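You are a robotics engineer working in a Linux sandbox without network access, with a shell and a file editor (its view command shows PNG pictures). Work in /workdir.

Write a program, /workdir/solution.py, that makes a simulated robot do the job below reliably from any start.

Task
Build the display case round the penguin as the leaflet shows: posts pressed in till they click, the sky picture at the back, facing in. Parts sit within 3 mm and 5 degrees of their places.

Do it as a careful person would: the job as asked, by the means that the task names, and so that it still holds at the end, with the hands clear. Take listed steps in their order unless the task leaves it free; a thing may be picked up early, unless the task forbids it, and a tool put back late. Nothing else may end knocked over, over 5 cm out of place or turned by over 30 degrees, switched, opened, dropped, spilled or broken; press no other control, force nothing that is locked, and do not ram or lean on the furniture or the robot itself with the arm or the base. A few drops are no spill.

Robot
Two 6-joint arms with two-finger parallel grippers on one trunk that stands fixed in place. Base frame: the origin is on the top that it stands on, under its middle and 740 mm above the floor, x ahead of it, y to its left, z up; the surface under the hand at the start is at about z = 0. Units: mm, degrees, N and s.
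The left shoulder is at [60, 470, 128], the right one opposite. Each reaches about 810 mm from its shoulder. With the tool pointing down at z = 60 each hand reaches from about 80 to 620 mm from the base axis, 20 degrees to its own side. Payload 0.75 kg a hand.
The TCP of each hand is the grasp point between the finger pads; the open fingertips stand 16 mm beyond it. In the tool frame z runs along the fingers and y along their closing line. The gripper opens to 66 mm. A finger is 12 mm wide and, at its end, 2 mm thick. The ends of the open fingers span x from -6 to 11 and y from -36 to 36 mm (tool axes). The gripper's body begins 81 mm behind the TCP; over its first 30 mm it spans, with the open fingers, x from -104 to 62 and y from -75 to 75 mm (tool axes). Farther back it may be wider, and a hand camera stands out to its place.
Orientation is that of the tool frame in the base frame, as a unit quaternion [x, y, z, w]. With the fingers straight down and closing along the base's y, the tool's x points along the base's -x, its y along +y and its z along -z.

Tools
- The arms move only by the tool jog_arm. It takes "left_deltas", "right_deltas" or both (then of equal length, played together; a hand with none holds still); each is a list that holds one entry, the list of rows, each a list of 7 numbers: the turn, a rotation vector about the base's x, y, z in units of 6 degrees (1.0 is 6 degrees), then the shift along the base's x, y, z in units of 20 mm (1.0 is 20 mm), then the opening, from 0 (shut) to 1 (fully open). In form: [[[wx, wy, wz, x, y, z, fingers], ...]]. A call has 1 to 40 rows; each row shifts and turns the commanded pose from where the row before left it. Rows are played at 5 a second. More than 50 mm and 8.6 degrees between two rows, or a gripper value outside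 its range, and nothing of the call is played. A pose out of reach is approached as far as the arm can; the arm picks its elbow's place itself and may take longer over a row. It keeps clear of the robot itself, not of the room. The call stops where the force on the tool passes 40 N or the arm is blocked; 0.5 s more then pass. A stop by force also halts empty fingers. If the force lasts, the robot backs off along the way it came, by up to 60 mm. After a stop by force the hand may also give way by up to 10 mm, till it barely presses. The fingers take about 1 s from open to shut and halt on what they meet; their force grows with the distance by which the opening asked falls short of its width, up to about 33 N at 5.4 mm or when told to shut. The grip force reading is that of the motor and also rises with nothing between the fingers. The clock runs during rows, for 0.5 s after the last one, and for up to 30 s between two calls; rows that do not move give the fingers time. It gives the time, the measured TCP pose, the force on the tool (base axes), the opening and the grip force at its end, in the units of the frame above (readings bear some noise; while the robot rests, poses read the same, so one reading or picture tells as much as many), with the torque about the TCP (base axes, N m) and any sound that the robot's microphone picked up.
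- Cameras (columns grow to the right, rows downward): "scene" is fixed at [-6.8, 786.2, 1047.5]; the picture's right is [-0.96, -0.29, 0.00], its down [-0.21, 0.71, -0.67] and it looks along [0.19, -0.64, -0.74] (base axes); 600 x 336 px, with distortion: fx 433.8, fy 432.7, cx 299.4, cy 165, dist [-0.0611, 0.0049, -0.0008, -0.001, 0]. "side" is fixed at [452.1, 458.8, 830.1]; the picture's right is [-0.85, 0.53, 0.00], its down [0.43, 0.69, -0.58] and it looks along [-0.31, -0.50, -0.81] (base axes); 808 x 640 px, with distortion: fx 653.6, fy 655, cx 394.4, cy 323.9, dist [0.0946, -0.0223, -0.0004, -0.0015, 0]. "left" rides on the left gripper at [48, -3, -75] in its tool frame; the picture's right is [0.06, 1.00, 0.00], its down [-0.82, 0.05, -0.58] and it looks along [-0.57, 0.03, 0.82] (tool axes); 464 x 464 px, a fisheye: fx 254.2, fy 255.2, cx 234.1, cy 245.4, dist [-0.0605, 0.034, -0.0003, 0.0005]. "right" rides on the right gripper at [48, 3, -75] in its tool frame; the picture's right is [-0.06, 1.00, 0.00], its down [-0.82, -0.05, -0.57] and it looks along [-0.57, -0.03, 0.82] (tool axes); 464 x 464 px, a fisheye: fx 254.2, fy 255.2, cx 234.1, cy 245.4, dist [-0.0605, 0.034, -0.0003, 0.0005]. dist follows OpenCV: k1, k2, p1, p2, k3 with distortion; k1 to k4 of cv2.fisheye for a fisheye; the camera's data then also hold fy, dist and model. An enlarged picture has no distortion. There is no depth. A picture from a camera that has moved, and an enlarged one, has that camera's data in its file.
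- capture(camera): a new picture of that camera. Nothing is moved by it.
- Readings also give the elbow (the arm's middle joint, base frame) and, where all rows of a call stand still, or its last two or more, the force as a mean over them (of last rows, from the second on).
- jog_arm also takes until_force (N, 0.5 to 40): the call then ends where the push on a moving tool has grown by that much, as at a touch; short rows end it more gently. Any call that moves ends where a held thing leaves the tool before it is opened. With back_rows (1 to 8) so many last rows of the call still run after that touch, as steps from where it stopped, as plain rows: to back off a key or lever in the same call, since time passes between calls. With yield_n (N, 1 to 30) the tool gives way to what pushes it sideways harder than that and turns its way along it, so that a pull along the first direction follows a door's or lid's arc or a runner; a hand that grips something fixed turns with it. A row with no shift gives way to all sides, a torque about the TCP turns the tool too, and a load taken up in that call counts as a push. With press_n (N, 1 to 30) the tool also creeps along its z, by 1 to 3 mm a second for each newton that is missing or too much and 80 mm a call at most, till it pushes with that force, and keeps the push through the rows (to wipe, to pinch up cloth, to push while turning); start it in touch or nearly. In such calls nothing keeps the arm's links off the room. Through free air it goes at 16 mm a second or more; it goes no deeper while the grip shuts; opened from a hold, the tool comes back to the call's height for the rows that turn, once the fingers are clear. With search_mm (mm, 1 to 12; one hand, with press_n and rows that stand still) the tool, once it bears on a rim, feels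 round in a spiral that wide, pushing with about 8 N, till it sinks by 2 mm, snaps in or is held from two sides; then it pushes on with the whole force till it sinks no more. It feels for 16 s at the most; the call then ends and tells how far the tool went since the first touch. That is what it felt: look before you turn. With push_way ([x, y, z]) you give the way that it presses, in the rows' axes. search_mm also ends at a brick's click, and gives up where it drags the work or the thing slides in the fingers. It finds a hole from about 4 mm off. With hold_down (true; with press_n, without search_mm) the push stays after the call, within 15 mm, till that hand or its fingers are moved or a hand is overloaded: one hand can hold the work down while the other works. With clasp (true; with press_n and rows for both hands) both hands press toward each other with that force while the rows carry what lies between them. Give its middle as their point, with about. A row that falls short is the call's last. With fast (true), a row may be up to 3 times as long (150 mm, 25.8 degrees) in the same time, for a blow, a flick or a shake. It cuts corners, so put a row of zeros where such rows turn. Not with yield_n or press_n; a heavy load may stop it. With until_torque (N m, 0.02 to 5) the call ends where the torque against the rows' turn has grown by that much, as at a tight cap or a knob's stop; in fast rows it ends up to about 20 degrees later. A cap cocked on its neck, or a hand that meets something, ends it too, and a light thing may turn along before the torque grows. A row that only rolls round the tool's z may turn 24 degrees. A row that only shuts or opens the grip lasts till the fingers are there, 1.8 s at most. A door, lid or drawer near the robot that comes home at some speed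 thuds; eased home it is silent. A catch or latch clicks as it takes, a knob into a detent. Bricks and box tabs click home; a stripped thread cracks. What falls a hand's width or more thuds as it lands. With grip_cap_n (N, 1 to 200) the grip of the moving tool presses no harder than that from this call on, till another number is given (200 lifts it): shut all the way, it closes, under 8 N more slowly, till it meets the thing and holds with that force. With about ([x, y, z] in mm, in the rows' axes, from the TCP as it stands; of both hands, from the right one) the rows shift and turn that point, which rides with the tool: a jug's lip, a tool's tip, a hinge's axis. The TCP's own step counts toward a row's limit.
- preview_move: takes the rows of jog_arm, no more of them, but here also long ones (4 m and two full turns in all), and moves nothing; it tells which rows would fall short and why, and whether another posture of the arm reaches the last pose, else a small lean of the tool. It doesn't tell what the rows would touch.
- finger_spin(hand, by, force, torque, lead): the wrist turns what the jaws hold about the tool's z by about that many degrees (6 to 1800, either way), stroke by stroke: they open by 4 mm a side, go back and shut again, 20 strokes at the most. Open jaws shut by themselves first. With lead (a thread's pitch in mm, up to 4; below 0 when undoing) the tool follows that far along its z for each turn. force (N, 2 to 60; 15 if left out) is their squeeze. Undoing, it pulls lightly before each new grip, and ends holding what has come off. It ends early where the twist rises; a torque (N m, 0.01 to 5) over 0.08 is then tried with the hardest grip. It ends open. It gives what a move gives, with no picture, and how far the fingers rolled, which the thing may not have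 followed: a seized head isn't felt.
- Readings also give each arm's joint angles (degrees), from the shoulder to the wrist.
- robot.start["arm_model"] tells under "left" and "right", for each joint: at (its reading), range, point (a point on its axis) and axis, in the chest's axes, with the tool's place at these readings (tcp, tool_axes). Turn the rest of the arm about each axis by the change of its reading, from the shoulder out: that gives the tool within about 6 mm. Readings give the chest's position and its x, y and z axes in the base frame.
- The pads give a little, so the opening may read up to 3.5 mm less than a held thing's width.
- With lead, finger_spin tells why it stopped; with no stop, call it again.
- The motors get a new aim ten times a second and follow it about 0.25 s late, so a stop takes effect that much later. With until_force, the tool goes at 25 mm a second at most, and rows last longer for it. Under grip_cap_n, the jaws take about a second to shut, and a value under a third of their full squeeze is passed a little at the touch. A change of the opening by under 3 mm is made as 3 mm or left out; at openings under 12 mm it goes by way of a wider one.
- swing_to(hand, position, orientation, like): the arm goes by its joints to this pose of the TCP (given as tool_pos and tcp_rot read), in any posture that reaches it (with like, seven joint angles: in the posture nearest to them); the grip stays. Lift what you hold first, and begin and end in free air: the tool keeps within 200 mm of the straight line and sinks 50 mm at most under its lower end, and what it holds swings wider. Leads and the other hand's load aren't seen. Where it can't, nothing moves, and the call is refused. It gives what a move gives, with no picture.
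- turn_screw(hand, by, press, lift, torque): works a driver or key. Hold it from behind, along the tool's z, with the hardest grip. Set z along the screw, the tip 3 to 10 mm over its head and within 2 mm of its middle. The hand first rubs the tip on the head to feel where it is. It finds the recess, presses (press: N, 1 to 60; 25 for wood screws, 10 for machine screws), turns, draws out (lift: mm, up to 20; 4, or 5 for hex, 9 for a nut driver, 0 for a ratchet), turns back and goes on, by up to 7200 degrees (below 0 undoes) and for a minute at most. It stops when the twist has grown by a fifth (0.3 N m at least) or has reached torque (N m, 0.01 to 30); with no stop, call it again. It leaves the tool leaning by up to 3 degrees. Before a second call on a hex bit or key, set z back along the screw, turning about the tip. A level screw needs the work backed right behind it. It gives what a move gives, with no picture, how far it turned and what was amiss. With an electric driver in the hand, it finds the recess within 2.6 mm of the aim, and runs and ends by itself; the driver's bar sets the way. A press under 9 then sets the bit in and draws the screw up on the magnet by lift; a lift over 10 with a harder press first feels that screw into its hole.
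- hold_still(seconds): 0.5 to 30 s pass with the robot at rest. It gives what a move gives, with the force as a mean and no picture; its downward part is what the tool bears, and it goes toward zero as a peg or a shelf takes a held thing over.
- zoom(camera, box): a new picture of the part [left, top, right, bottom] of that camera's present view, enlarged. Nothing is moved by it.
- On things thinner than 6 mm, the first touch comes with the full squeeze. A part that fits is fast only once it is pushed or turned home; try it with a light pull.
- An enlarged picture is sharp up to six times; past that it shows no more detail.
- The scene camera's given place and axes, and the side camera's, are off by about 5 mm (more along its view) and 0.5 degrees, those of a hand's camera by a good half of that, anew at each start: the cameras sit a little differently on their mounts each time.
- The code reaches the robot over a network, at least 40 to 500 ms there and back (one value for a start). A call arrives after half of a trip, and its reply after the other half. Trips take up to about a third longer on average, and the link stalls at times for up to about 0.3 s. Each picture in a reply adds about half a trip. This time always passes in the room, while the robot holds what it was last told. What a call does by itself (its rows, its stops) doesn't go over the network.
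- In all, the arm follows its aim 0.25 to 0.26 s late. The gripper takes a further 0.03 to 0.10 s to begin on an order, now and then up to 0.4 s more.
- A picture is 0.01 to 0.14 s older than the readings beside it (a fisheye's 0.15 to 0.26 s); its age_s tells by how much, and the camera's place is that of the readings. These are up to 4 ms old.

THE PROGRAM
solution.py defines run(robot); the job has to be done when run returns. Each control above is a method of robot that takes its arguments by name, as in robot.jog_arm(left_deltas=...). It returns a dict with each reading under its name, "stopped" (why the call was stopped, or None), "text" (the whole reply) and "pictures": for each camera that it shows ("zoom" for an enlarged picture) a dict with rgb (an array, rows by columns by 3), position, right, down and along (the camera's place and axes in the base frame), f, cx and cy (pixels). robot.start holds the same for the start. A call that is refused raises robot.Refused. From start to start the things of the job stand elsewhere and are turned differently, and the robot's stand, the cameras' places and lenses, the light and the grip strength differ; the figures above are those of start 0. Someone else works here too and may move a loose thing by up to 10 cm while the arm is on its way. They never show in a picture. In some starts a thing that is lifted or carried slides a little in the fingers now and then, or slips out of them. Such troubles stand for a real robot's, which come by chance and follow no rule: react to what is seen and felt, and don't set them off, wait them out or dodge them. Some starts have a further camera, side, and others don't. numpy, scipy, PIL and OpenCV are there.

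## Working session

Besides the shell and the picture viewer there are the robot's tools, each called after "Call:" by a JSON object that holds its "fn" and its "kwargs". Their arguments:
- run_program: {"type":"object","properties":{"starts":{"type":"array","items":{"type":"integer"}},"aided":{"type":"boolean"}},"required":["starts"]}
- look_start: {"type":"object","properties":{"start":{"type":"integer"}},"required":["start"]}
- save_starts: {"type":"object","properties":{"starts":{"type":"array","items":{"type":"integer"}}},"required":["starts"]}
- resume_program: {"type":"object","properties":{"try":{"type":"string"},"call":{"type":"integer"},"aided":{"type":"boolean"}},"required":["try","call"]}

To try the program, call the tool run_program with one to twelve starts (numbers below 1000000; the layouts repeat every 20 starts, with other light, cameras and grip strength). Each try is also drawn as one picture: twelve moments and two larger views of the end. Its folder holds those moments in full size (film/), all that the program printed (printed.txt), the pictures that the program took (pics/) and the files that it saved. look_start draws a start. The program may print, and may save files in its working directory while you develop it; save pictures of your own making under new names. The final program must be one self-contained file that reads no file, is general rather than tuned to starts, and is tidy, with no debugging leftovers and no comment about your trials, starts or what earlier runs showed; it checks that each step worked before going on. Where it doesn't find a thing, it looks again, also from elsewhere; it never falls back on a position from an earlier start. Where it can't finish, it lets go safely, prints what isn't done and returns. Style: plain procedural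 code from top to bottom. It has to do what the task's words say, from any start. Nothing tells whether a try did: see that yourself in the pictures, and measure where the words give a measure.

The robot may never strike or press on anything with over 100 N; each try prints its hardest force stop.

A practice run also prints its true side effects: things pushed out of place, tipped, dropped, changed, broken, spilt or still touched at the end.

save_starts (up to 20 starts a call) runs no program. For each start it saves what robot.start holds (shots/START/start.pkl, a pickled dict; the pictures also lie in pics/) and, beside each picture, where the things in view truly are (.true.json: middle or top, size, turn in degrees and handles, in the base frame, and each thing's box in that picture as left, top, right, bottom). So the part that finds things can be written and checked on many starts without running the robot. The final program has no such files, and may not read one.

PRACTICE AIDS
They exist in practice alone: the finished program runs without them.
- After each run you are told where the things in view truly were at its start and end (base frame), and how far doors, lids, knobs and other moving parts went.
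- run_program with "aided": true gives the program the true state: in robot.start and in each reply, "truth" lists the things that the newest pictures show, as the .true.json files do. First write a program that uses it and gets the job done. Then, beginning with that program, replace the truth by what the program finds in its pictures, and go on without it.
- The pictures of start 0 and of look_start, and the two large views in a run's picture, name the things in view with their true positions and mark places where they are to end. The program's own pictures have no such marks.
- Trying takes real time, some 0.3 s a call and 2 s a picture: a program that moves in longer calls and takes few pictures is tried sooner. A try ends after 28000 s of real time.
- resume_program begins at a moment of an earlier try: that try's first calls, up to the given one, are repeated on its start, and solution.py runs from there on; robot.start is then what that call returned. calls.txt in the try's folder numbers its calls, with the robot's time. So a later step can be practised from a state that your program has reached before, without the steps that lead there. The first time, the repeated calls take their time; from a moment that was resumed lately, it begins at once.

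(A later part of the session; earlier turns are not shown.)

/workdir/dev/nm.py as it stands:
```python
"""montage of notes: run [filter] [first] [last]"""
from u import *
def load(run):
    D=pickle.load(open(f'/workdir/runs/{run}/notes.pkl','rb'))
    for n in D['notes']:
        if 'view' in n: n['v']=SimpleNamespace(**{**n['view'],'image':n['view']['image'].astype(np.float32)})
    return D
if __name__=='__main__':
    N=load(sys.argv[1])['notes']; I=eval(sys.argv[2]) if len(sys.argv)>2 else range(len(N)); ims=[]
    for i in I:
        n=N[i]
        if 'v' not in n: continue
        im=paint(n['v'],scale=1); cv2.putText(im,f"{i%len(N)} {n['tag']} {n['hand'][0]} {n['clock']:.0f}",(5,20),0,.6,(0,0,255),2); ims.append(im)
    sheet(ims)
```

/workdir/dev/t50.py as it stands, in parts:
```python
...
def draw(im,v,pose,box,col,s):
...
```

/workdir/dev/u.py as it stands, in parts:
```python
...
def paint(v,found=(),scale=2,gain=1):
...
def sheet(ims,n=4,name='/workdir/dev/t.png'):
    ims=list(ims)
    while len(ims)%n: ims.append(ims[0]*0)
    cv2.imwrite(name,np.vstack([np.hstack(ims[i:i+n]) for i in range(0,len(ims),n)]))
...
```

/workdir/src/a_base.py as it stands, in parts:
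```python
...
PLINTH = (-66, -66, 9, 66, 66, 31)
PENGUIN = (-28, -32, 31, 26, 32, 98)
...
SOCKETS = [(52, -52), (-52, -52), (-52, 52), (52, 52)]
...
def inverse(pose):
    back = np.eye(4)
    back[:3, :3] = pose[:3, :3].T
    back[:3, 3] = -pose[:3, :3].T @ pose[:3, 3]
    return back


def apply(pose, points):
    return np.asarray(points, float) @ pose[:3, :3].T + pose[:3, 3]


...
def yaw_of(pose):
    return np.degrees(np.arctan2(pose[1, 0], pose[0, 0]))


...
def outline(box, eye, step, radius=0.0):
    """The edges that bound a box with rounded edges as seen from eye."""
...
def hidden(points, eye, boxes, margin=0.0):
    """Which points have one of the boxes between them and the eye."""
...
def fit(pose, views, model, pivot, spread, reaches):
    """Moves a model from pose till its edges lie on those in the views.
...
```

```bash
cd /workdir; grep -E "POST|post |case |clicked|NOT|TROUBLE|!!|sky" runs/026_start107/say.txt | sed 's/  */ /g; s/doubt \[[^]]*\]//' | cut -c1-100 | head -52; for s in 100 101 108 109 112; do grep -hE "clicked|sky" runs/026_start$s/say.txt | awk '{printf "%s %s %s %s %s| ", $5,$6,$7,$8,$9}'; echo; done
```

```text
 4 7 n2 sky [0.58 0. 0. 0. ]
 5 10 n2 POST 52 -52
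 26 38 n6 case [-0. -0. 0.01 -0.02 0.06 0. ]  e 59 0.98
 30 41 n9 case [-0. -0. -0.01 -0.01 0.01 0. ]  e 59 0.98
 32 41 n11 post [-0.14 -0.87 -0.01 1.41 1.63 0.22]  e 92 0.94
 41 50 n14 case [-0. -0. -0. -0.02 -0.01 0. ]  e 54 0.90
 43 50 n16 post [-0.33 -0.78 -0.1 1.26 1.43 0.03]  e 95 0.97
 63 72 n17 !! left snap None
 64 73 n17 clicked True attempt 0
 66 77 n17 POST -52 -52
 87 105 n21 case [-0. 0. 0.02 -0.02 0.03 -0. ]  e 52 0.95
 91 108 n24 case [-0. 0. 0. -0.02 0.01 -0. ]  e 51 0.93
 93 108 n26 post [-0.2 0.08 -0.19 -0.03 1.4 -1.34]  e 94 0.96
 102 116 n29 case [-0. 0. 0.01 0.02 -0.01 -0. ]  e 52 0.95
 104 116 n31 post [-0.13 0.09 0.01 -0.05 1.18 -1.38]  e 96 0.98
 122 136 n32 !! left snap None
 123 137 n32 clicked True attempt 0
 125 142 n32 POST -52 52
 147 170 n36 case [ 0. 0. -0.18 -0.19 -0.03 0. ]  e 51 0.96
 151 173 n39 case [ 0. 0. -0.02 -0.05 0. 0. ]  e 51 0.96
 153 173 n41 post [ 0.01 -0.05 0.42 -0.01 1.59 -0.72]  e 86 0.88
 162 181 n44 case [ 0. 0. 0.02 -0.01 -0.04 0. ]  e 48 0.91
 164 181 n46 post [-0.64 -0.13 0.01 0.35 1.59 -1.06]  e 89 0.91
 185 204 n47 !! left snap None
 186 205 n47 clicked True attempt 0
 188 209 n47 POST 52 52
 208 234 n51 case [-0. 0. 0.22 3.06 0.45 0. ]  e 39 0.72
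 212 237 n54 case [-0. 0. -0.01 0.02 0.02 -0. ]  e 39 0.72
 214 237 n56 post [ 0.34 -0.36 -0.23 0.54 1.01 1.24]  e 98 1.00
 224 246 n59 case [-0. 0. -0.08 0.48 0.02 -0. ]  e 37 0.69
 226 246 n61 post [-0.55 -0.38 -0.03 0.55 0.59 0.79]  e 85 0.87
 235 256 n62 NOT IN
 238 258 n64 case [-0. 0. -0.03 -0.19 -0.03 -0. ]  e 40 0.74
 240 258 n66 post [ 0.8 -0.47 -0.14 0.79 1.65 1.02]  e 86 0.88
 250 267 n69 case [-0. 0. 0.01 0.05 0.03 -0. ]  e 38 0.70
 252 267 n71 post [ 0.44 -0.38 0.15 0.56 1.66 0.71]  e 84 0.86
 268 285 n72 NOT IN
 271 286 n74 case [-0. 0. 0.01 -0.02 -0.07 -0. ]  e 40 0.74
 273 286 n76 post [ 0.49 -0.94 0.13 1.56 1.26 0.94]  e 87 0.89
 284 297 n79 case [-0. 0. 0.01 0.06 0.07 -0. ]  e 38 0.70
 286 297 n81 post [ 0.65 -0.82 0.1 1.33 1.59 1.18]  e 86 0.88
 296 308 n82 NOT IN
 299 310 n84 case [-0. 0. 0.04 -0.38 -0.05 0. ]  e 39 0.72
 301 310 n86 post [ 2.98 -0.86 0.08 1.68 1.54 1.88]  e 91 0.93
 311 319 n89 case [-0. 0. -0.08 0.14 0.04 -0. ]  e 37 0.69
 313 319 n91 post [ 0.42 -0.91 0.18 1.59 0.92 1.06]  e 87 0.89
 329 336 n92 NOT IN
 332 338 n94 case [-0. 0. 0.1 -0.17 -0.03 0. ]  e 40 0.74
 334 338 n96 post [-1.74 -1.71 -0.11 2.72 -2.07 1.75]  e 96 0.98
 345 348 n99 case [-0. 0. -0.07 0.42 0.03 -0. ]  e 38 0.70
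 347 348 n101 post [-1.65 -1.51 0.09 2.43 -2.02 1.3 ]  e 85 0.87
 357 360 n102 NOT IN
[0.56 0. 0. 0. ]| True attempt 0  | True attempt 3  | True attempt 3  | 
[0.57 0. 0. 0. ]| True attempt 1  | True attempt 0  | True attempt 2  | 
[0.56 0. 0. 0. ]| True attempt 0  | True attempt 0  | True attempt 0  | 
[ 0.55 -0.03 0. 0.| True attempt 1  | True attempt 1  | True attempt 0  | 
[ 0.55 -0.03 0. 0.| True attempt 0  | True attempt 0  | True attempt 0  | 
```

```bash
cd /workdir/dev; cat > t56.py <<'EOF'
from t50 import *
ims=[]
N=load('026_start107')['notes']
I=[i for i,n in enumerate(N) if n['tag']=='post']
print(I)
for i in (I[5],I[7]):
    n=N[i]; w,c,ow,oc=[N[k]['v'] for k in range(i-4,i)]
    for v in (c,oc):
        s=2
        im=paint(v,scale=s,gain=1.2); draw(im,v,n['result']['pose'],(-8,-8,0,8,8,124),(255,0,255),s); draw(im,v,n['case'],PLINTH,(0,255,255),s)
        for x,y in SOCKETS: draw(im,v,n['case'],(x-8.3,y-8.3,31,x+8.3,y+8.3,31),(0,255,255),s)
        ims.append(im)
sheet(ims,2)
EOF
python3 t56.py
```

```text
[12, 17, 27, 32, 42, 47, 57, 62, 67, 72, 77, 82, 87, 92, 97, 102, 107, 112]
```

View /workdir/dev/t.png

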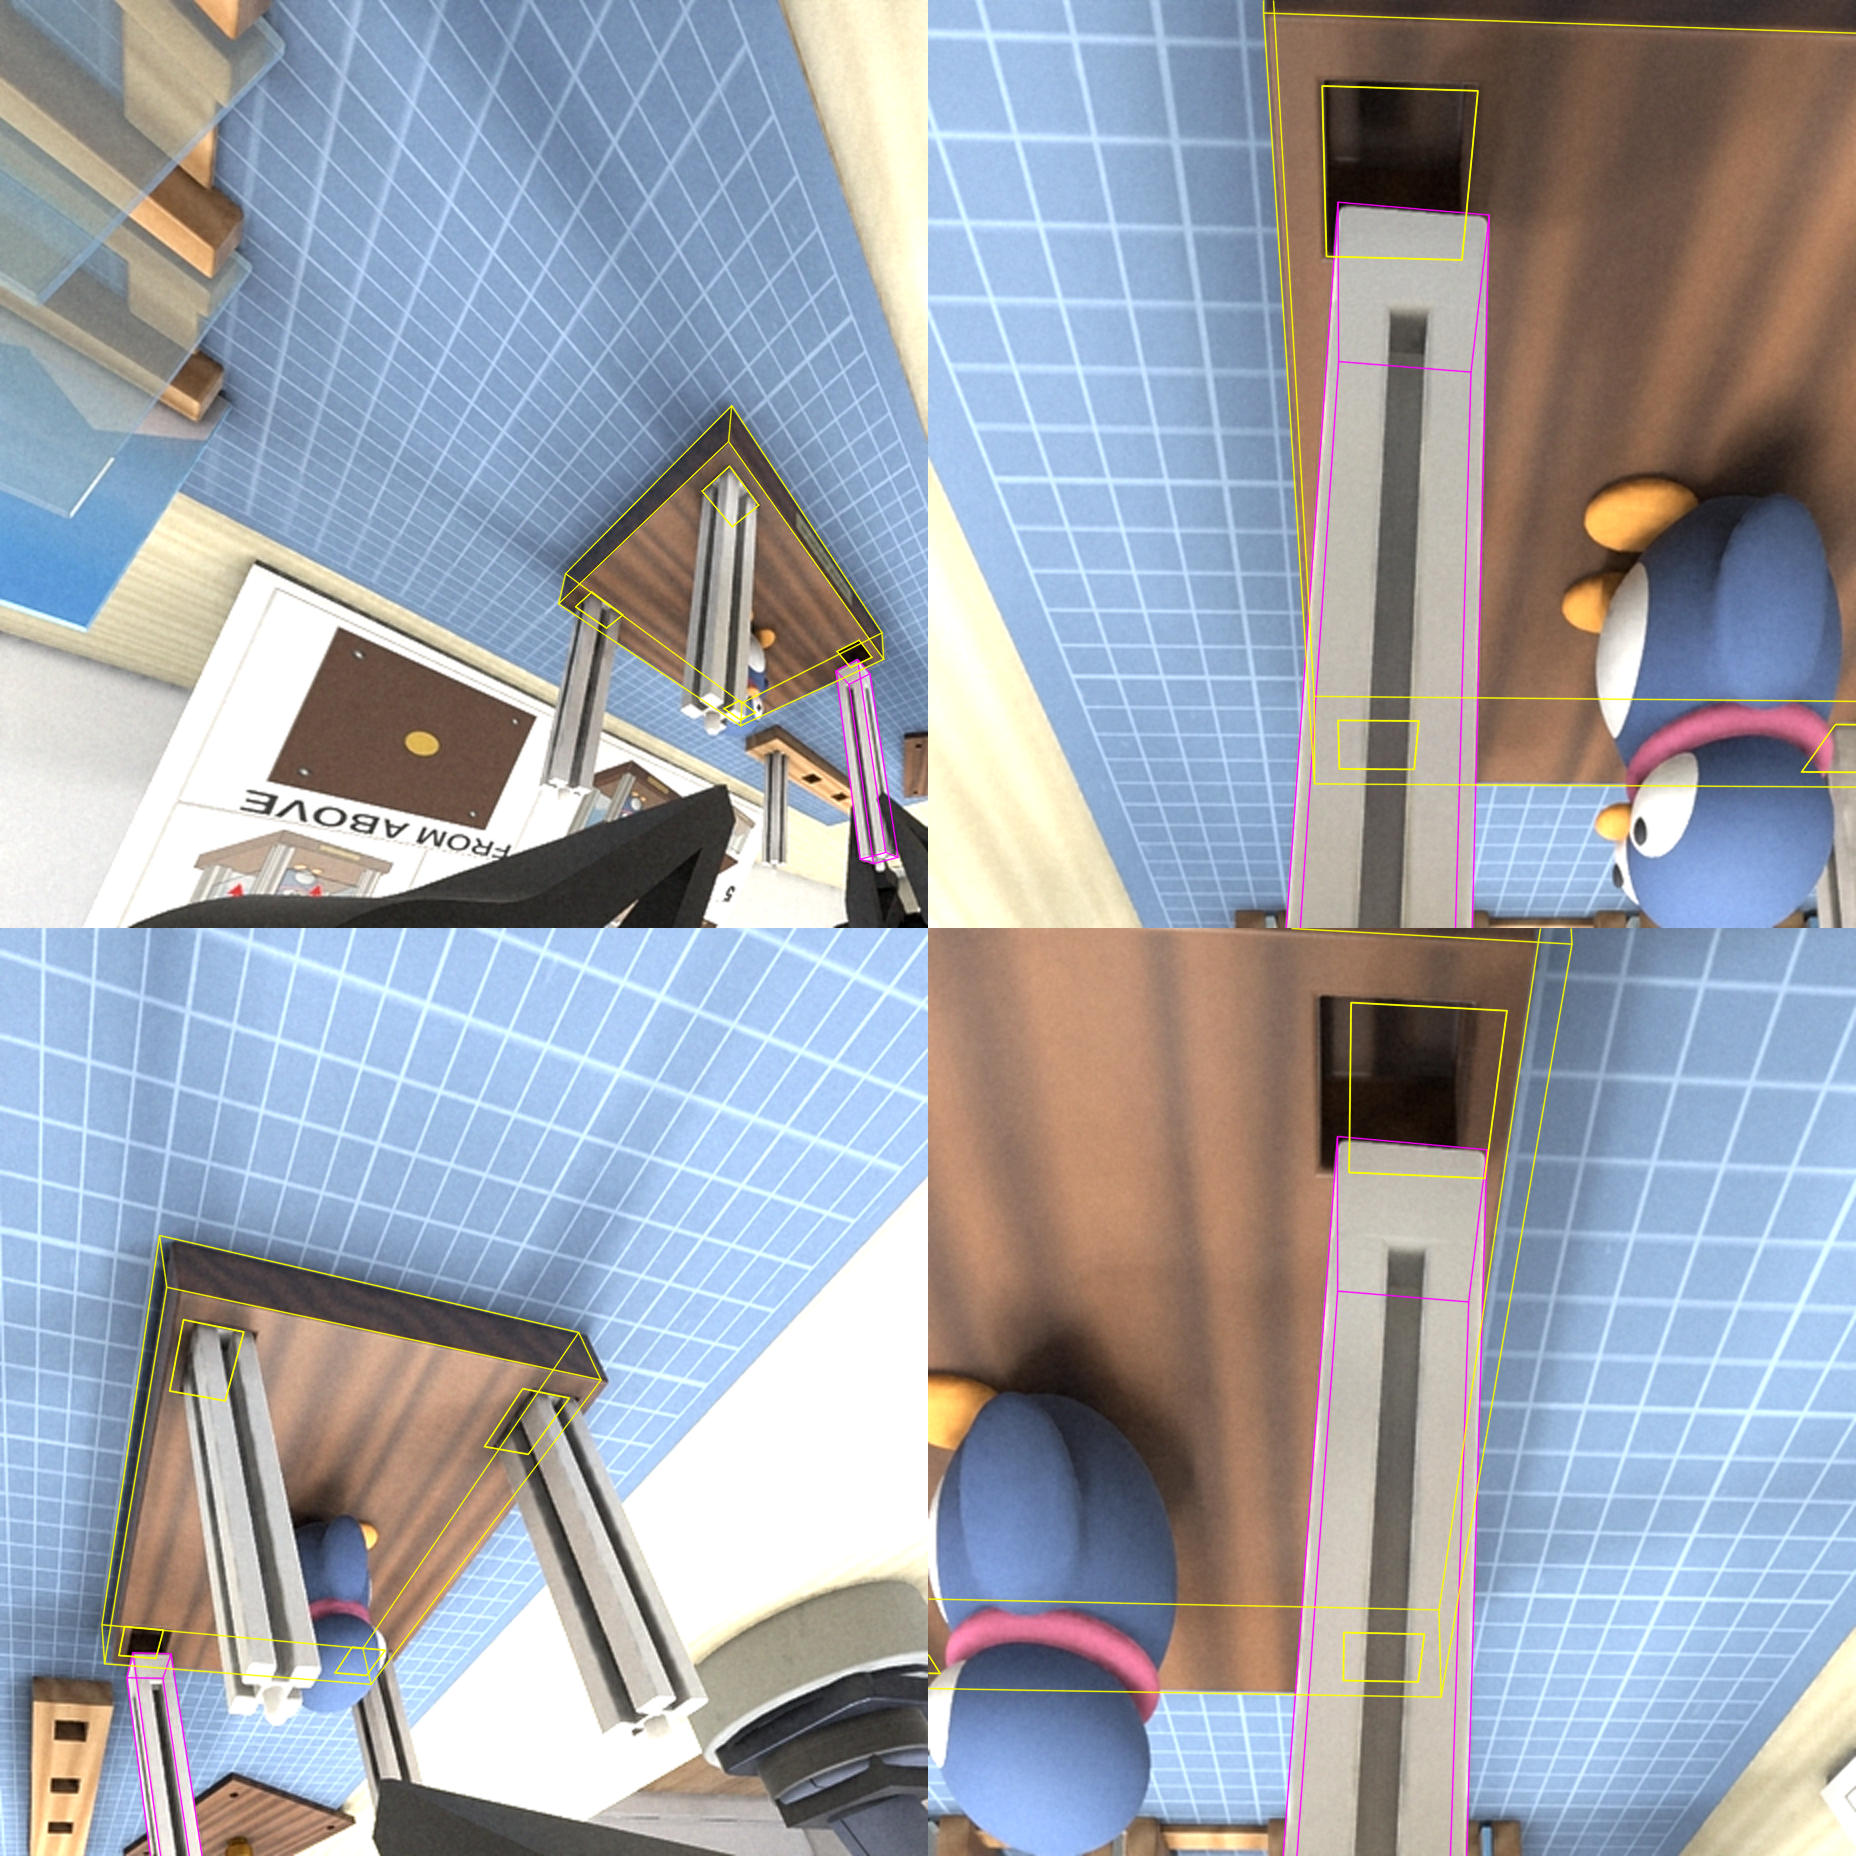

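```bash
cd /workdir/dev; cat > t57.py <<'EOF'
from t50 import *
def pe(eye):
    edges = outline(PLINTH, eye, 8, 0.6)
    beyond = (eye - edges[:, 0]) * np.sign(edges[:, 0]) * (np.abs(edges[:, 1]) < 0.1)
    grazing = (edges[:, 0, 2] < 11) & (beyond[:, :2].sum(1) < 0.35 * eye[2]) & (np.abs(edges[:,1,2])<0.1)
    edges=edges[~grazing]
    return edges[~hidden(edges[:, 0] + 1.5 * edges[:, 2], eye, [PLINTH, PENGUIN])]
for run in sys.argv[1:]:
    N=load(run)['notes']; print(run)
    say=[l for l in open(f'/workdir/runs/{run}/say.txt') if 'NOT' in l]; bad={int(l.split()[2][1:]) for l in say}
    for i,n in enumerate(N):
        if n['tag']!='post': continue
        w,c,ow,oc=[N[k]['v'] for k in range(i-4,i)]
        case=n['case']; post=inverse(case)@n['result']['pose']
        if post[2,3]>60: continue
        s=np.r_[np.sign(post[:2,3])*52,31]; out=[]
        for views in ([c],[oc],[c,oc]):
            r=fit(case,views,lambda e,_:[('walnut',pe(e))],case[:3,3],(.01,.01,5,5,5,.01),(6,4,2.5,1.5))
            out.append(f"{(apply(r.pose,s)-apply(case,s))[:2].round(1)} {yaw_of(inverse(case)@r.pose):.1f} {r.edges} {r.edge_share:.2f}")
        print(i,s[:2],'BAD' if i in bad else '',' | '.join(out))
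EOF
python3 t57.py 026_start100 026_start101 026_start109 | sed 's/  */ /g' | grep -v "^[0-9][0-9][0-9] \[52 52"; ./sv 026_start100 100 135 g | cut -c1-80
```

```text
026_start100
17 [ 52. -52.] [-0. 0.] -0.0 54 0.92 | [-0.3 0.1] 0.2 9 0.90 | [-0.1 0. ] -0.0 63 0.91
32 [-52. -52.] BAD [-0. -0.] -0.0 51 0.93 | [0.1 0. ] -0.0 9 0.82 | [0. 0.] 0.0 59 0.91
42 [-52. -52.] BAD [-0. 0.] -0.0 51 0.94 | [0.1 0.1] -0.0 9 0.82 | [0. 0.] 0.0 60 0.92
52 [-52. -52.] BAD [0. 0.] -0.0 51 0.94 | [0.1 0.1] -0.0 8 0.80 | [0. 0.] 0.0 59 0.92
62 [-52. -52.] [-0. -0.] -0.0 35 0.92 | [0. 0.] -0.0 8 0.80 | [-0. 0.] 0.0 43 0.90
77 [-52. 52.] BAD [-0.1 -0. ] -0.0 16 0.76 | [-0.1 -2.4] 0.1 16 0.73 | [ 0. -0.] 0.0 32 0.74
87 [-52. 52.] BAD [-0.1 -0.2] 0.1 32 0.86 | [-0.1 -0.1] 0.1 16 0.76 | [-0.1 -0.2] 0.1 48 0.83
97 [-52. 52.] BAD [-0. 0.] -0.0 16 0.76 | [ 0. -0.1] 0.1 15 0.71 | [ 0. -0.] 0.1 31 0.74
107 [-52. 52.] [0. 0.1] -0.0 15 0.75 | [-0.1 -0.1] 0.1 16 0.76 | [-0.1 -0.1] 0.1 31 0.76
122 [52. 52.] BAD [-2.4 0.1] -0.1 32 0.86 | [-2.6 0.1] -0.2 8 0.36 | [-2.5 0.1] -0.1 39 0.66
132 [52. 52.] BAD [-2.4 0.1] -0.1 32 0.86 | [-2.6 0.1] -0.8 9 0.41 | [-2.5 0.1] -0.1 39 0.66
142 [52. 52.] BAD [-2.2 0.1] -0.1 32 0.86 | [-2.4 0.4] 0.1 7 0.32 | [-2.4 0.1] -0.1 40 0.68
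152 [52. 52.] BAD [-2.4 0.1] -0.1 30 0.81 | [-2.5 -0. ] -0.7 9 0.41 | [-2.4 0. ] -0.1 37 0.63
162 [52. 52.] BAD [-2.5 0.1] -0.1 32 0.86 | [-2.6 0.2] -0.3 8 0.36 | [-2.6 0.1] -0.1 39 0.66
172 [52. 52.] BAD [-2.4 0.1] -0.1 32 0.86 | [-2.5 0.3] -0.1 8 0.36 | [-2.5 0.1] -0.1 40 0.68
026_start101
17 [ 52. -52.] BAD [-0. -0.] -0.0 54 0.90 | [-0.2 0.3] 0.4 10 1.00 | [-0.1 0.1] -0.0 63 0.90
27 [ 52. -52.] [0. 0.] 0.0 53 0.88 | [0.1 0. ] 0.1 9 0.90 | [0. 0.] 0.0 62 0.89
42 [-52. -52.] [-0. 0.] -0.0 52 0.95 | [0.1 0.1] -0.0 7 0.78 | [0. 0.] 0.0 59 0.92
57 [-52. 52.] BAD [-0.1 -0.2] 0.1 32 0.86 | [0.2 0.3] 0.1 15 0.68 | [ 0.2 -0. ] 0.0 47 0.80
67 [-52. 52.] BAD [-0.1 -0.1] 0.1 32 0.86 | [0.1 0.2] -0.1 14 0.67 | [0. 0.1] -0.0 47 0.81
77 [-52. 52.] [0. 0.1] -0.0 32 0.86 | [-0.1 0.2] -0.1 12 0.57 | [-0.1 0.1] -0.0 45 0.76
92 [52. 52.] BAD [-2.3 -0. ] -0.1 31 0.84 | [-2.9 -0.7] -2.4 8 0.36 | [-2.5 0. ] -0.0 36 0.61
102 [52. 52.] BAD [-2.4 -0. ] -0.1 31 0.84 | [-2.9 -0.7] -2.5 8 0.36 | [-2.5 0. ] -0.0 37 0.63
112 [52. 52.] BAD [-2.5 0. ] -0.0 31 0.84 | [ 0.6 -1.5] -4.4 6 0.27 | [-2.7 0.1] 0.0 37 0.63
122 [52. 52.] BAD [-2.3 -0. ] -0.1 31 0.84 | [ 0.8 -1.3] -4.3 6 0.27 | [-2.4 0. ] -0.1 36 0.62
132 [52. 52.] BAD [-2.2 -0. ] -0.1 32 0.86 | [-2.9 -0.5] -2.1 8 0.36 | [-2.5 0. ] -0.0 37 0.63
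142 [52. 52.] BAD [-2.3 -0. ] -0.1 32 0.86 | [-2.9 -0.6] -2.4 8 0.36 | [-2.5 0. ] -0.0 38 0.64
026_start109
17 [ 52. -52.] BAD [-0. -0.] -0.0 54 0.92 | [0. 0.] 0.0 9 0.90 | [0. 0.] 0.0 63 0.91
27 [ 52. -52.] [-0. -0.] -0.0 51 0.86 | [0. 0.] 0.0 9 0.90 | [0. 0.] 0.0 60 0.87
42 [-52. -52.] BAD [-0. 0.] -0.0 52 0.95 | [0. 0.1] -0.0 7 0.78 | [0. 0.] -0.0 59 0.92
52 [-52. -52.] [-0. 0.] -0.0 51 0.93 | [0.1 0.1] -0.0 8 0.80 | [0. 0.] 0.0 59 0.91
67 [-52. 52.] [-0.1 -0.1] 0.1 33 0.89 | [-0.1 -0.1] 0.1 16 0.76 | [-0.1 -0.1] 0.1 49 0.84
82 [52. 52.] BAD [-2.7 -0. ] -0.0 30 0.79 | [-2.9 0. ] -0.5 8 0.36 | [-2.8 -0. ] -0.0 37 0.62
92 [52. 52.] BAD [-2.6 -0. ] -0.0 31 0.82 | [-2.9 -0. ] 0.1 8 0.36 | [-2.8 0. ] 0.0 38 0.63
102 [52. 52.] BAD [-2.7 -0. ] -0.0 31 0.82 | [-2.9 -0.3] -1.1 8 0.36 | [-2.8 -0. ] -0.0 36 0.60
112 [52. 52.] BAD [-2.6 -0. ] -0.0 31 0.82 | [-2.9 -0.1] -0.6 8 0.36 | [-2.8 -0. ] -0.0 38 0.63
122 [52. 52.] BAD [-2.6 -0. ] -0.0 31 0.82 | [-2.8 -0.1] -0.7 8 0.36 | [-2.7 -0. ] -0.1 37 0.62
132 [52. 52.] BAD [-2.6 -0. ] -0.0 31 0.82 | [-2.9 -0.1] -0.8 8 0.36 | [-2.8 -0. ] -0.0 36 0.61
 101 145 n29 case [-0. -0. 0. -0.02 0.01 -0. ] doubt [0.01 0.01 0.08 0.07 0.08 0
 103 145 n31 post [-0.4 -0.36 -0.02 0.58 0.75 0.8 ] doubt [0.22 0.08 0.29 0.08 0
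 104 149 n32 l -0.2 -0.1 -0.3 | -0.1 -0.3 10.8 F -0.4 0.7 1.6 0.7
 105 150 n32 l -0.3 0.2 0.1 | -0.3 -0.3 8.2 F 0.6 -0.2 2.2 1.1
 106 152 n32 l -0.2 0.2 -0.1 | -0.6 0.0 5.5 F 0.4 -0.4 2.1 1.5
 107 153 n32 l -0.2 0.2 -0.1 | -0.9 0.5 2.3 F 1.0 -0.4 2.7 0.8
 108 154 n32 l -0.1 0.3 -0.2 | -1.2 0.8 0.8 F 0.4 0.9 1.3 0.4
 109 156 n32 l -0.1 0.2 -0.1 | -0.7 0.4 0.0 F 0.8 -1.1 2.7 0.9
 110 157 n32 l -0.1 0.2 -0.1 | 0.6 -1.0 6.1 F -0.4 1.8 3.6 0.2
 111 158 n32 l -0.4 0.5 0.1 | 0.8 -1.5 6.2 F -0.7 1.9 4.9 1.8
 112 160 n32 l -0.7 0.3 0.4 | 1.9 -2.1 5.9 F 0.1 1.3 8.1 3.2
 113 161 n32 l -0.8 0.2 0.3 | 2.1 -2.2 5.5 F 0.3 0.0 8.8 4.4
 113 161 n32 NOT IN
 116 163 n34 case [-0. -0. -0.46 -0.32 0.61 -0. ] doubt [0.01 0.01 0.08 0.07 0.0
 118 163 n36 post [-2.63 -0.05 -0.59 0.17 -1.4 0.95] doubt [0.22 0.08 0.3 0.08 0
 119 167 n37 l -2.0 -0.1 -0.1 | -0.2 -2.1 27.7 F -0.9 3.0 -0.5 6.7
 120 168 n37 l -1.1 -0.1 -0.3 | 0.2 -1.6 22.9 F -1.9 4.0 -1.3 6.9
 121 170 n37 l -0.7 -0.3 -0.4 | 0.5 -1.2 20.2 F -0.7 1.9 1.1 9.2
 122 171 n37 l -0.7 -0.3 -0.3 | 1.1 -2.9 17.8 F -0.6 1.4 0.3 11.8
 123 172 n37 l -0.5 -0.3 -0.3 | 0.9 -1.8 14.3 F 0.9 -0.1 2.0 13.2
 124 173 n37 l -0.4 -0.3 -0.3 | 0.6 -0.1 8.4 F 0.0 0.5 2.0 12.4
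 125 175 n37 l -0.4 -0.3 -0.3 | 0.0 -0.6 5.5 F 1.2 -0.6 1.3 13.2
 126 176 n37 l -0.4 -0.3 -0.2 | 0.2 -0.5 2.7 F 0.4 -1.5 2.1 12.9
 127 177 n37 l -0.4 -0.3 -0.2 | 0.1 -0.4 2.0 F 0.6 -0.9 2.1 13.4
 128 178 n37 l 0.3 -0.0 -0.3 | -0.9 2.0 -2.4 F -0.9 1.0 0.8 10.2
 130 178 n39 case [-0. -0. -0.01 0.01 -0. -0. ] doubt [0.01 0.01 0.08 0.07 0.08 
 132 178 n41 post [-1.69 -0.1 -0.12 0.21 -1.13 0.87] doubt [0.21 0.07 0.29 0.07 
 132 178 n42 NOT IN
 135 183 n44 case [-0. -0. 0.01 0.01 0. -0. ] doubt [0.01 0.01 0.08 0.07 0.08 0.
```

```bash
cd /workdir/dev; cat > entry.py <<'EOF'
import sys,re
for run in sys.argv[1:]:
    L=open(f'/workdir/runs/{run}/say.txt').read().split('\n'); print(run); k=0; seq=[]; sock=''
    for l in L:
        w=l.split()
        if len(w)<4: continue
        if w[3]=='POST': sock=w[4]+','+w[5]
        if w[3]=='PANE': break
        if w[3]=='post': seq=[]
        if w[3]=='glide': seq.append((float(w[9]),float(w[10]),float(w[11]),float(w[15])))
        if w[3] in('NOT','clicked') and sock!='52,52x':
            j=[i for i in range(1,len(seq)) if seq[i][2]>seq[i-1][2]+2.5]
            j=j[0] if j else len(seq)
            a=[(x+.9,y-.9,z+.5,f) for x,y,z,f in seq[max(0,j-1):j]]+[(x-.2,y+.2,z-7,f) for x,y,z,f in seq[j:j+5]]
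            if sock!='52,52' or len(sys.argv)<3: print(sock,w[3][:3],' '.join(f"({x:.1f} {y:.1f} {z:.1f} F{f:.0f})" for x,y,z,f in a))
EOF
python3 entry.py 026_start100 026_start101 026_start107 026_start108 026_start109 026_start112; ./sv 026_start107 43 64 g | cut -c1-90
```

```text
026_start100
52,-52 cli (2.1 -0.9 1.1 F1) (0.7 0.1 -0.6 F-1) (0.4 0.2 -1.7 F-0) (0.4 0.4 -3.1 F2) (0.5 0.8 -4.9 F2) (0.6 0.7 -5.4 F2)
-52,-52 NOT (0.2 -0.5 0.5 F3) (0.4 -0.8 -0.9 F4) (0.6 -1.3 -0.8 F5) (1.7 -1.9 -1.1 F8) (1.9 -2.0 -1.5 F9)
-52,-52 NOT 
-52,-52 NOT (0.5 -0.3 0.6 F2) (0.6 -0.9 -0.3 F1) (0.9 -0.7 -1.4 F3) (1.1 -0.8 -1.5 F7) (1.4 -1.6 -2.0 F10)
-52,-52 cli (0.6 -0.2 -1.2 F2) (0.8 -0.3 -1.7 F5) (1.6 -1.2 -1.8 F6) (2.3 -2.8 -2.1 F8) (2.2 -2.7 -2.3 F8) (0.8 -0.5 -4.5 F2)
-52,52 NOT (0.2 -1.6 0.1 F1) (0.2 -1.6 -0.1 F7) (0.6 -1.9 -0.1 F6) (0.7 -2.2 -0.2 F8) (0.8 -2.2 -0.2 F8) (0.8 -2.4 0.1 F10)
-52,52 NOT (1.5 -0.7 0.0 F2) (1.3 -0.4 -1.3 F2) (1.3 -0.8 -1.7 F8) (2.0 -1.1 -1.5 F9) (1.7 -0.8 -1.8 F11)
-52,52 NOT (0.3 -0.1 0.0 F2) (1.3 0.8 -1.2 F3) (1.7 -1.1 -1.0 F8) (1.9 -1.9 -1.0 F10)
-52,52 cli (0.9 -0.9 -0.2 F7) (1.4 -1.7 -0.2 F8) (1.1 -0.1 -2.4 F1) (1.0 0.2 -4.1 F3) (1.2 0.4 -5.9 F3) (1.3 0.2 -6.8 F4)
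026_start101
52,-52 NOT (1.2 -0.9 0.5 F1) (0.9 -1.0 -0.8 F5) (1.4 -1.2 -0.9 F7) (1.7 -1.6 -0.9 F9) (1.6 -1.6 -1.0 F8)
52,-52 cli (0.9 -0.8 0.6 F2) (-0.1 0.0 -1.4 F1) (0.1 0.0 -2.5 F2) (0.2 0.2 -3.8 F1) (0.4 0.1 -5.2 F2) (0.6 -0.1 -6.3 F3)
-52,-52 cli (0.7 -0.9 0.7 F2) (0.2 -0.2 -0.9 F1) (0.4 0.0 -1.4 F2) (0.3 -0.5 -2.6 F2) (0.3 0.1 -4.2 F2) (0.3 0.1 -5.4 F1)
-52,52 NOT (0.5 -1.1 1.0 F1) (0.5 -1.5 -0.1 F6) (1.3 -2.0 -0.2 F8) (1.4 -1.2 -1.0 F9)
-52,52 NOT (-0.2 -1.1 0.1 F1) (0.5 -1.2 -0.8 F4) (0.6 -1.2 -1.0 F6) (1.6 -1.7 -1.3 F10)
-52,52 cli (0.3 -1.7 -0.1 F3) (0.2 -1.8 -0.2 F6) (0.0 0.1 -2.8 F1) (0.0 0.2 -4.4 F4) (0.3 0.0 -6.1 F3) (0.3 0.1 -7.4 F3)
026_start107
52,-52 cli (0.7 -0.1 0.8 F1) (-0.4 -1.9 1.1 F1) (-1.2 -2.0 0.7 F1) (-0.8 -1.9 -0.4 F8) (-0.5 -1.5 -0.6 F7) (0.7 0.1 -2.7 F0)
-52,-52 cli (2.0 -0.6 0.3 F1) (1.0 0.0 -1.7 F1) (0.7 0.1 -2.9 F2) (0.8 0.3 -4.0 F1) (0.4 0.4 -5.5 F2) (0.5 0.2 -6.5 F2)
-52,52 cli (0.8 -0.1 0.0 F2) (0.8 -0.6 -1.0 F4) (1.1 -1.3 -1.1 F7) (0.8 -1.0 -1.4 F4) (0.9 -1.2 -2.0 F7) (0.4 0.4 -4.5 F3)
026_start108
52,-52 cli (0.8 -1.1 0.3 F1) (0.7 -0.8 -0.9 F2) (0.2 -0.3 -2.4 F3) (0.1 -0.7 -3.3 F2) (0.0 -0.8 -4.4 F3) (-0.3 0.3 -5.3 F2)
-52,-52 cli (0.9 -1.2 0.2 F1) (0.4 -1.2 -1.3 F5) (0.6 -0.3 -3.1 F2) (0.0 -0.7 -4.1 F2) (0.0 -0.5 -4.6 F3) (0.5 -0.8 -5.1 F3)
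-52,52 cli (1.7 -1.1 1.0 F2) (0.3 0.0 -0.9 F2) (0.2 -0.6 -1.4 F1) (0.2 0.2 -2.5 F3) (-0.3 -0.1 -4.5 F2) (-0.1 0.1 -5.6 F2)
026_start109
52,-52 NOT (1.7 0.4 -0.4 F1) (1.1 -0.7 -1.1 F3) (1.4 -1.0 -1.2 F6) (1.8 -1.7 -1.8 F8) (1.7 -1.4 -1.9 F9)
52,-52 cli (1.4 -0.5 0.9 F2) (1.2 0.2 -1.0 F1) (0.5 -1.2 -0.6 F3) (0.6 -1.5 -0.7 F5) (1.3 -1.8 -0.9 F9) (0.7 -0.3 -3.4 F2)
-52,-52 NOT (-0.1 -1.1 1.0 F2) (0.5 -1.3 0.0 F2) (0.9 -1.0 -1.4 F7) (1.1 -1.3 -1.4 F8) (1.2 -1.5 -1.4 F9)
-52,-52 cli (1.3 -0.8 0.7 F2) (1.1 0.4 -1.4 F2) (0.5 -0.3 -3.9 F3) (0.8 0.1 -4.7 F2) (0.5 -0.3 -4.9 F2) (0.2 -0.3 -6.9 F1)
-52,52 cli (0.5 -0.7 0.4 F2) (0.6 -0.7 -0.9 F2) (0.7 0.6 -2.9 F1) (0.7 0.4 -3.9 F1) (0.5 0.8 -5.2 F2) (0.2 0.2 -6.0 F2)
026_start112
52,-52 cli (1.9 -0.3 0.5 F1) (1.8 -1.4 -1.0 F1) (1.1 -0.1 -3.5 F1) (0.9 -0.1 -4.4 F-1) (0.4 -0.1 -5.1 F0) (0.5 0.0 -6.0 F1)
-52,-52 cli (0.8 -0.2 0.4 F1) (0.7 -0.4 0.1 F1) (0.5 -0.3 -0.9 F2) (-0.4 -0.4 -2.1 F4) (-0.1 -1.6 -2.0 F7) (-0.3 0.3 -5.5 F1)
-52,52 cli (1.2 -1.2 -0.1 F2) (0.9 -0.3 -1.7 F4) (0.9 -0.7 -1.8 F4) (1.0 -1.7 -1.9 F7) (1.1 -1.0 -2.8 F-0) (0.5 -0.6 -4.8 F3)
 43 50 n16 post [-0.33 -0.78 -0.1 1.26 1.43 0.03] doubt [0.24 0.08 0.3 0.09 0.3 0.12] e 95
 44 52 n17 l -0.1 -0.2 0.1 | 0.3 0.9 10.6 F 0.6 -0.8 1.0 0
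 45 53 n17 l -0.1 -0.2 0.1 | 0.9 0.5 8.5 F 0.8 -0.4 1.6 0.9
 46 54 n17 l -0.1 -0.2 0.1 | 0.8 0.4 4.5 F 0.5 -1.5 2.1 0
 47 55 n17 l -0.1 -0.1 0.3 | 1.1 0.9 3.2 F 0.4 -0.2 2.1 0.7
 48 56 n17 l 0.0 -0.0 0.3 | -0.2 0.8 0.3 F 0.8 -1.3 1.4 0
 49 57 n17 l -0.5 -0.1 -0.1 | -0.2 -2.1 8.1 F 0.8 -0.7 1.3 1.9
 50 58 n17 l -0.5 0.1 -0.2 | -1.0 -2.2 7.7 F 0.5 0.2 1.2 3.1
 51 59 n17 l -0.7 0.4 0.1 | -0.6 -2.1 6.6 F 1.2 -1.5 8.0 3.6
 52 60 n17 l -0.6 0.3 0.2 | -0.3 -1.7 6.4 F 0.8 -0.8 7.0 5.0
 53 61 n17 l -0.3 -0.2 0.1 | 0.9 -0.1 4.3 F 1.9 -2.8 0.5 4.5
 54 62 n17 l -0.1 -0.5 -0.2 | 0.6 0.5 3.0 F 1.9 -1.5 3.6 4.8
 55 63 n17 l 0.1 -0.5 -0.3 | 0.4 0.6 2.2 F 0.8 -2.4 2.5 5.3
 56 64 n17 l 0.2 -0.3 -0.2 | 0.3 1.0 -1.2 F -1.3 2.4 1.3 3.2
 57 65 n17 right l -1.5 -1.7 -0.1 | -0.4 1.5 -10.1 F -3.0 3.2 0.6 w 15.2
 58 66 n17 right l -0.6 -0.9 -0.2 | -0.3 2.0 -12.4 F -3.0 4.7 0.4 w 15.2
 59 68 n17 right l -0.4 -0.3 -0.4 | -0.7 1.6 -12.6 F -2.6 4.2 0.8 w 15.2
 60 68 n17 press l -0.0 0.1 -0.1 | -0.8 1.9 -12.8 F -2.8 3.1 5.8 w 15.2 6
 61 70 n17 press l 0.1 0.1 0.1 | -0.7 2.0 -12.8 F -0.2 2.6 12.0 w 15.2 9
 62 70 n17 press l 0.0 0.2 0.2 | -0.7 2.0 -12.9 F -2.0 2.8 13.8 w 15.2 12
 63 72 n17 !! left snap None
 63 72 n17 press l 0.1 0.2 0.3 | -0.4 2.2 -14.1 F 1.4 -3.0 18.0 w 15.2 15
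 64 73 n17 clicked True attempt 0
```

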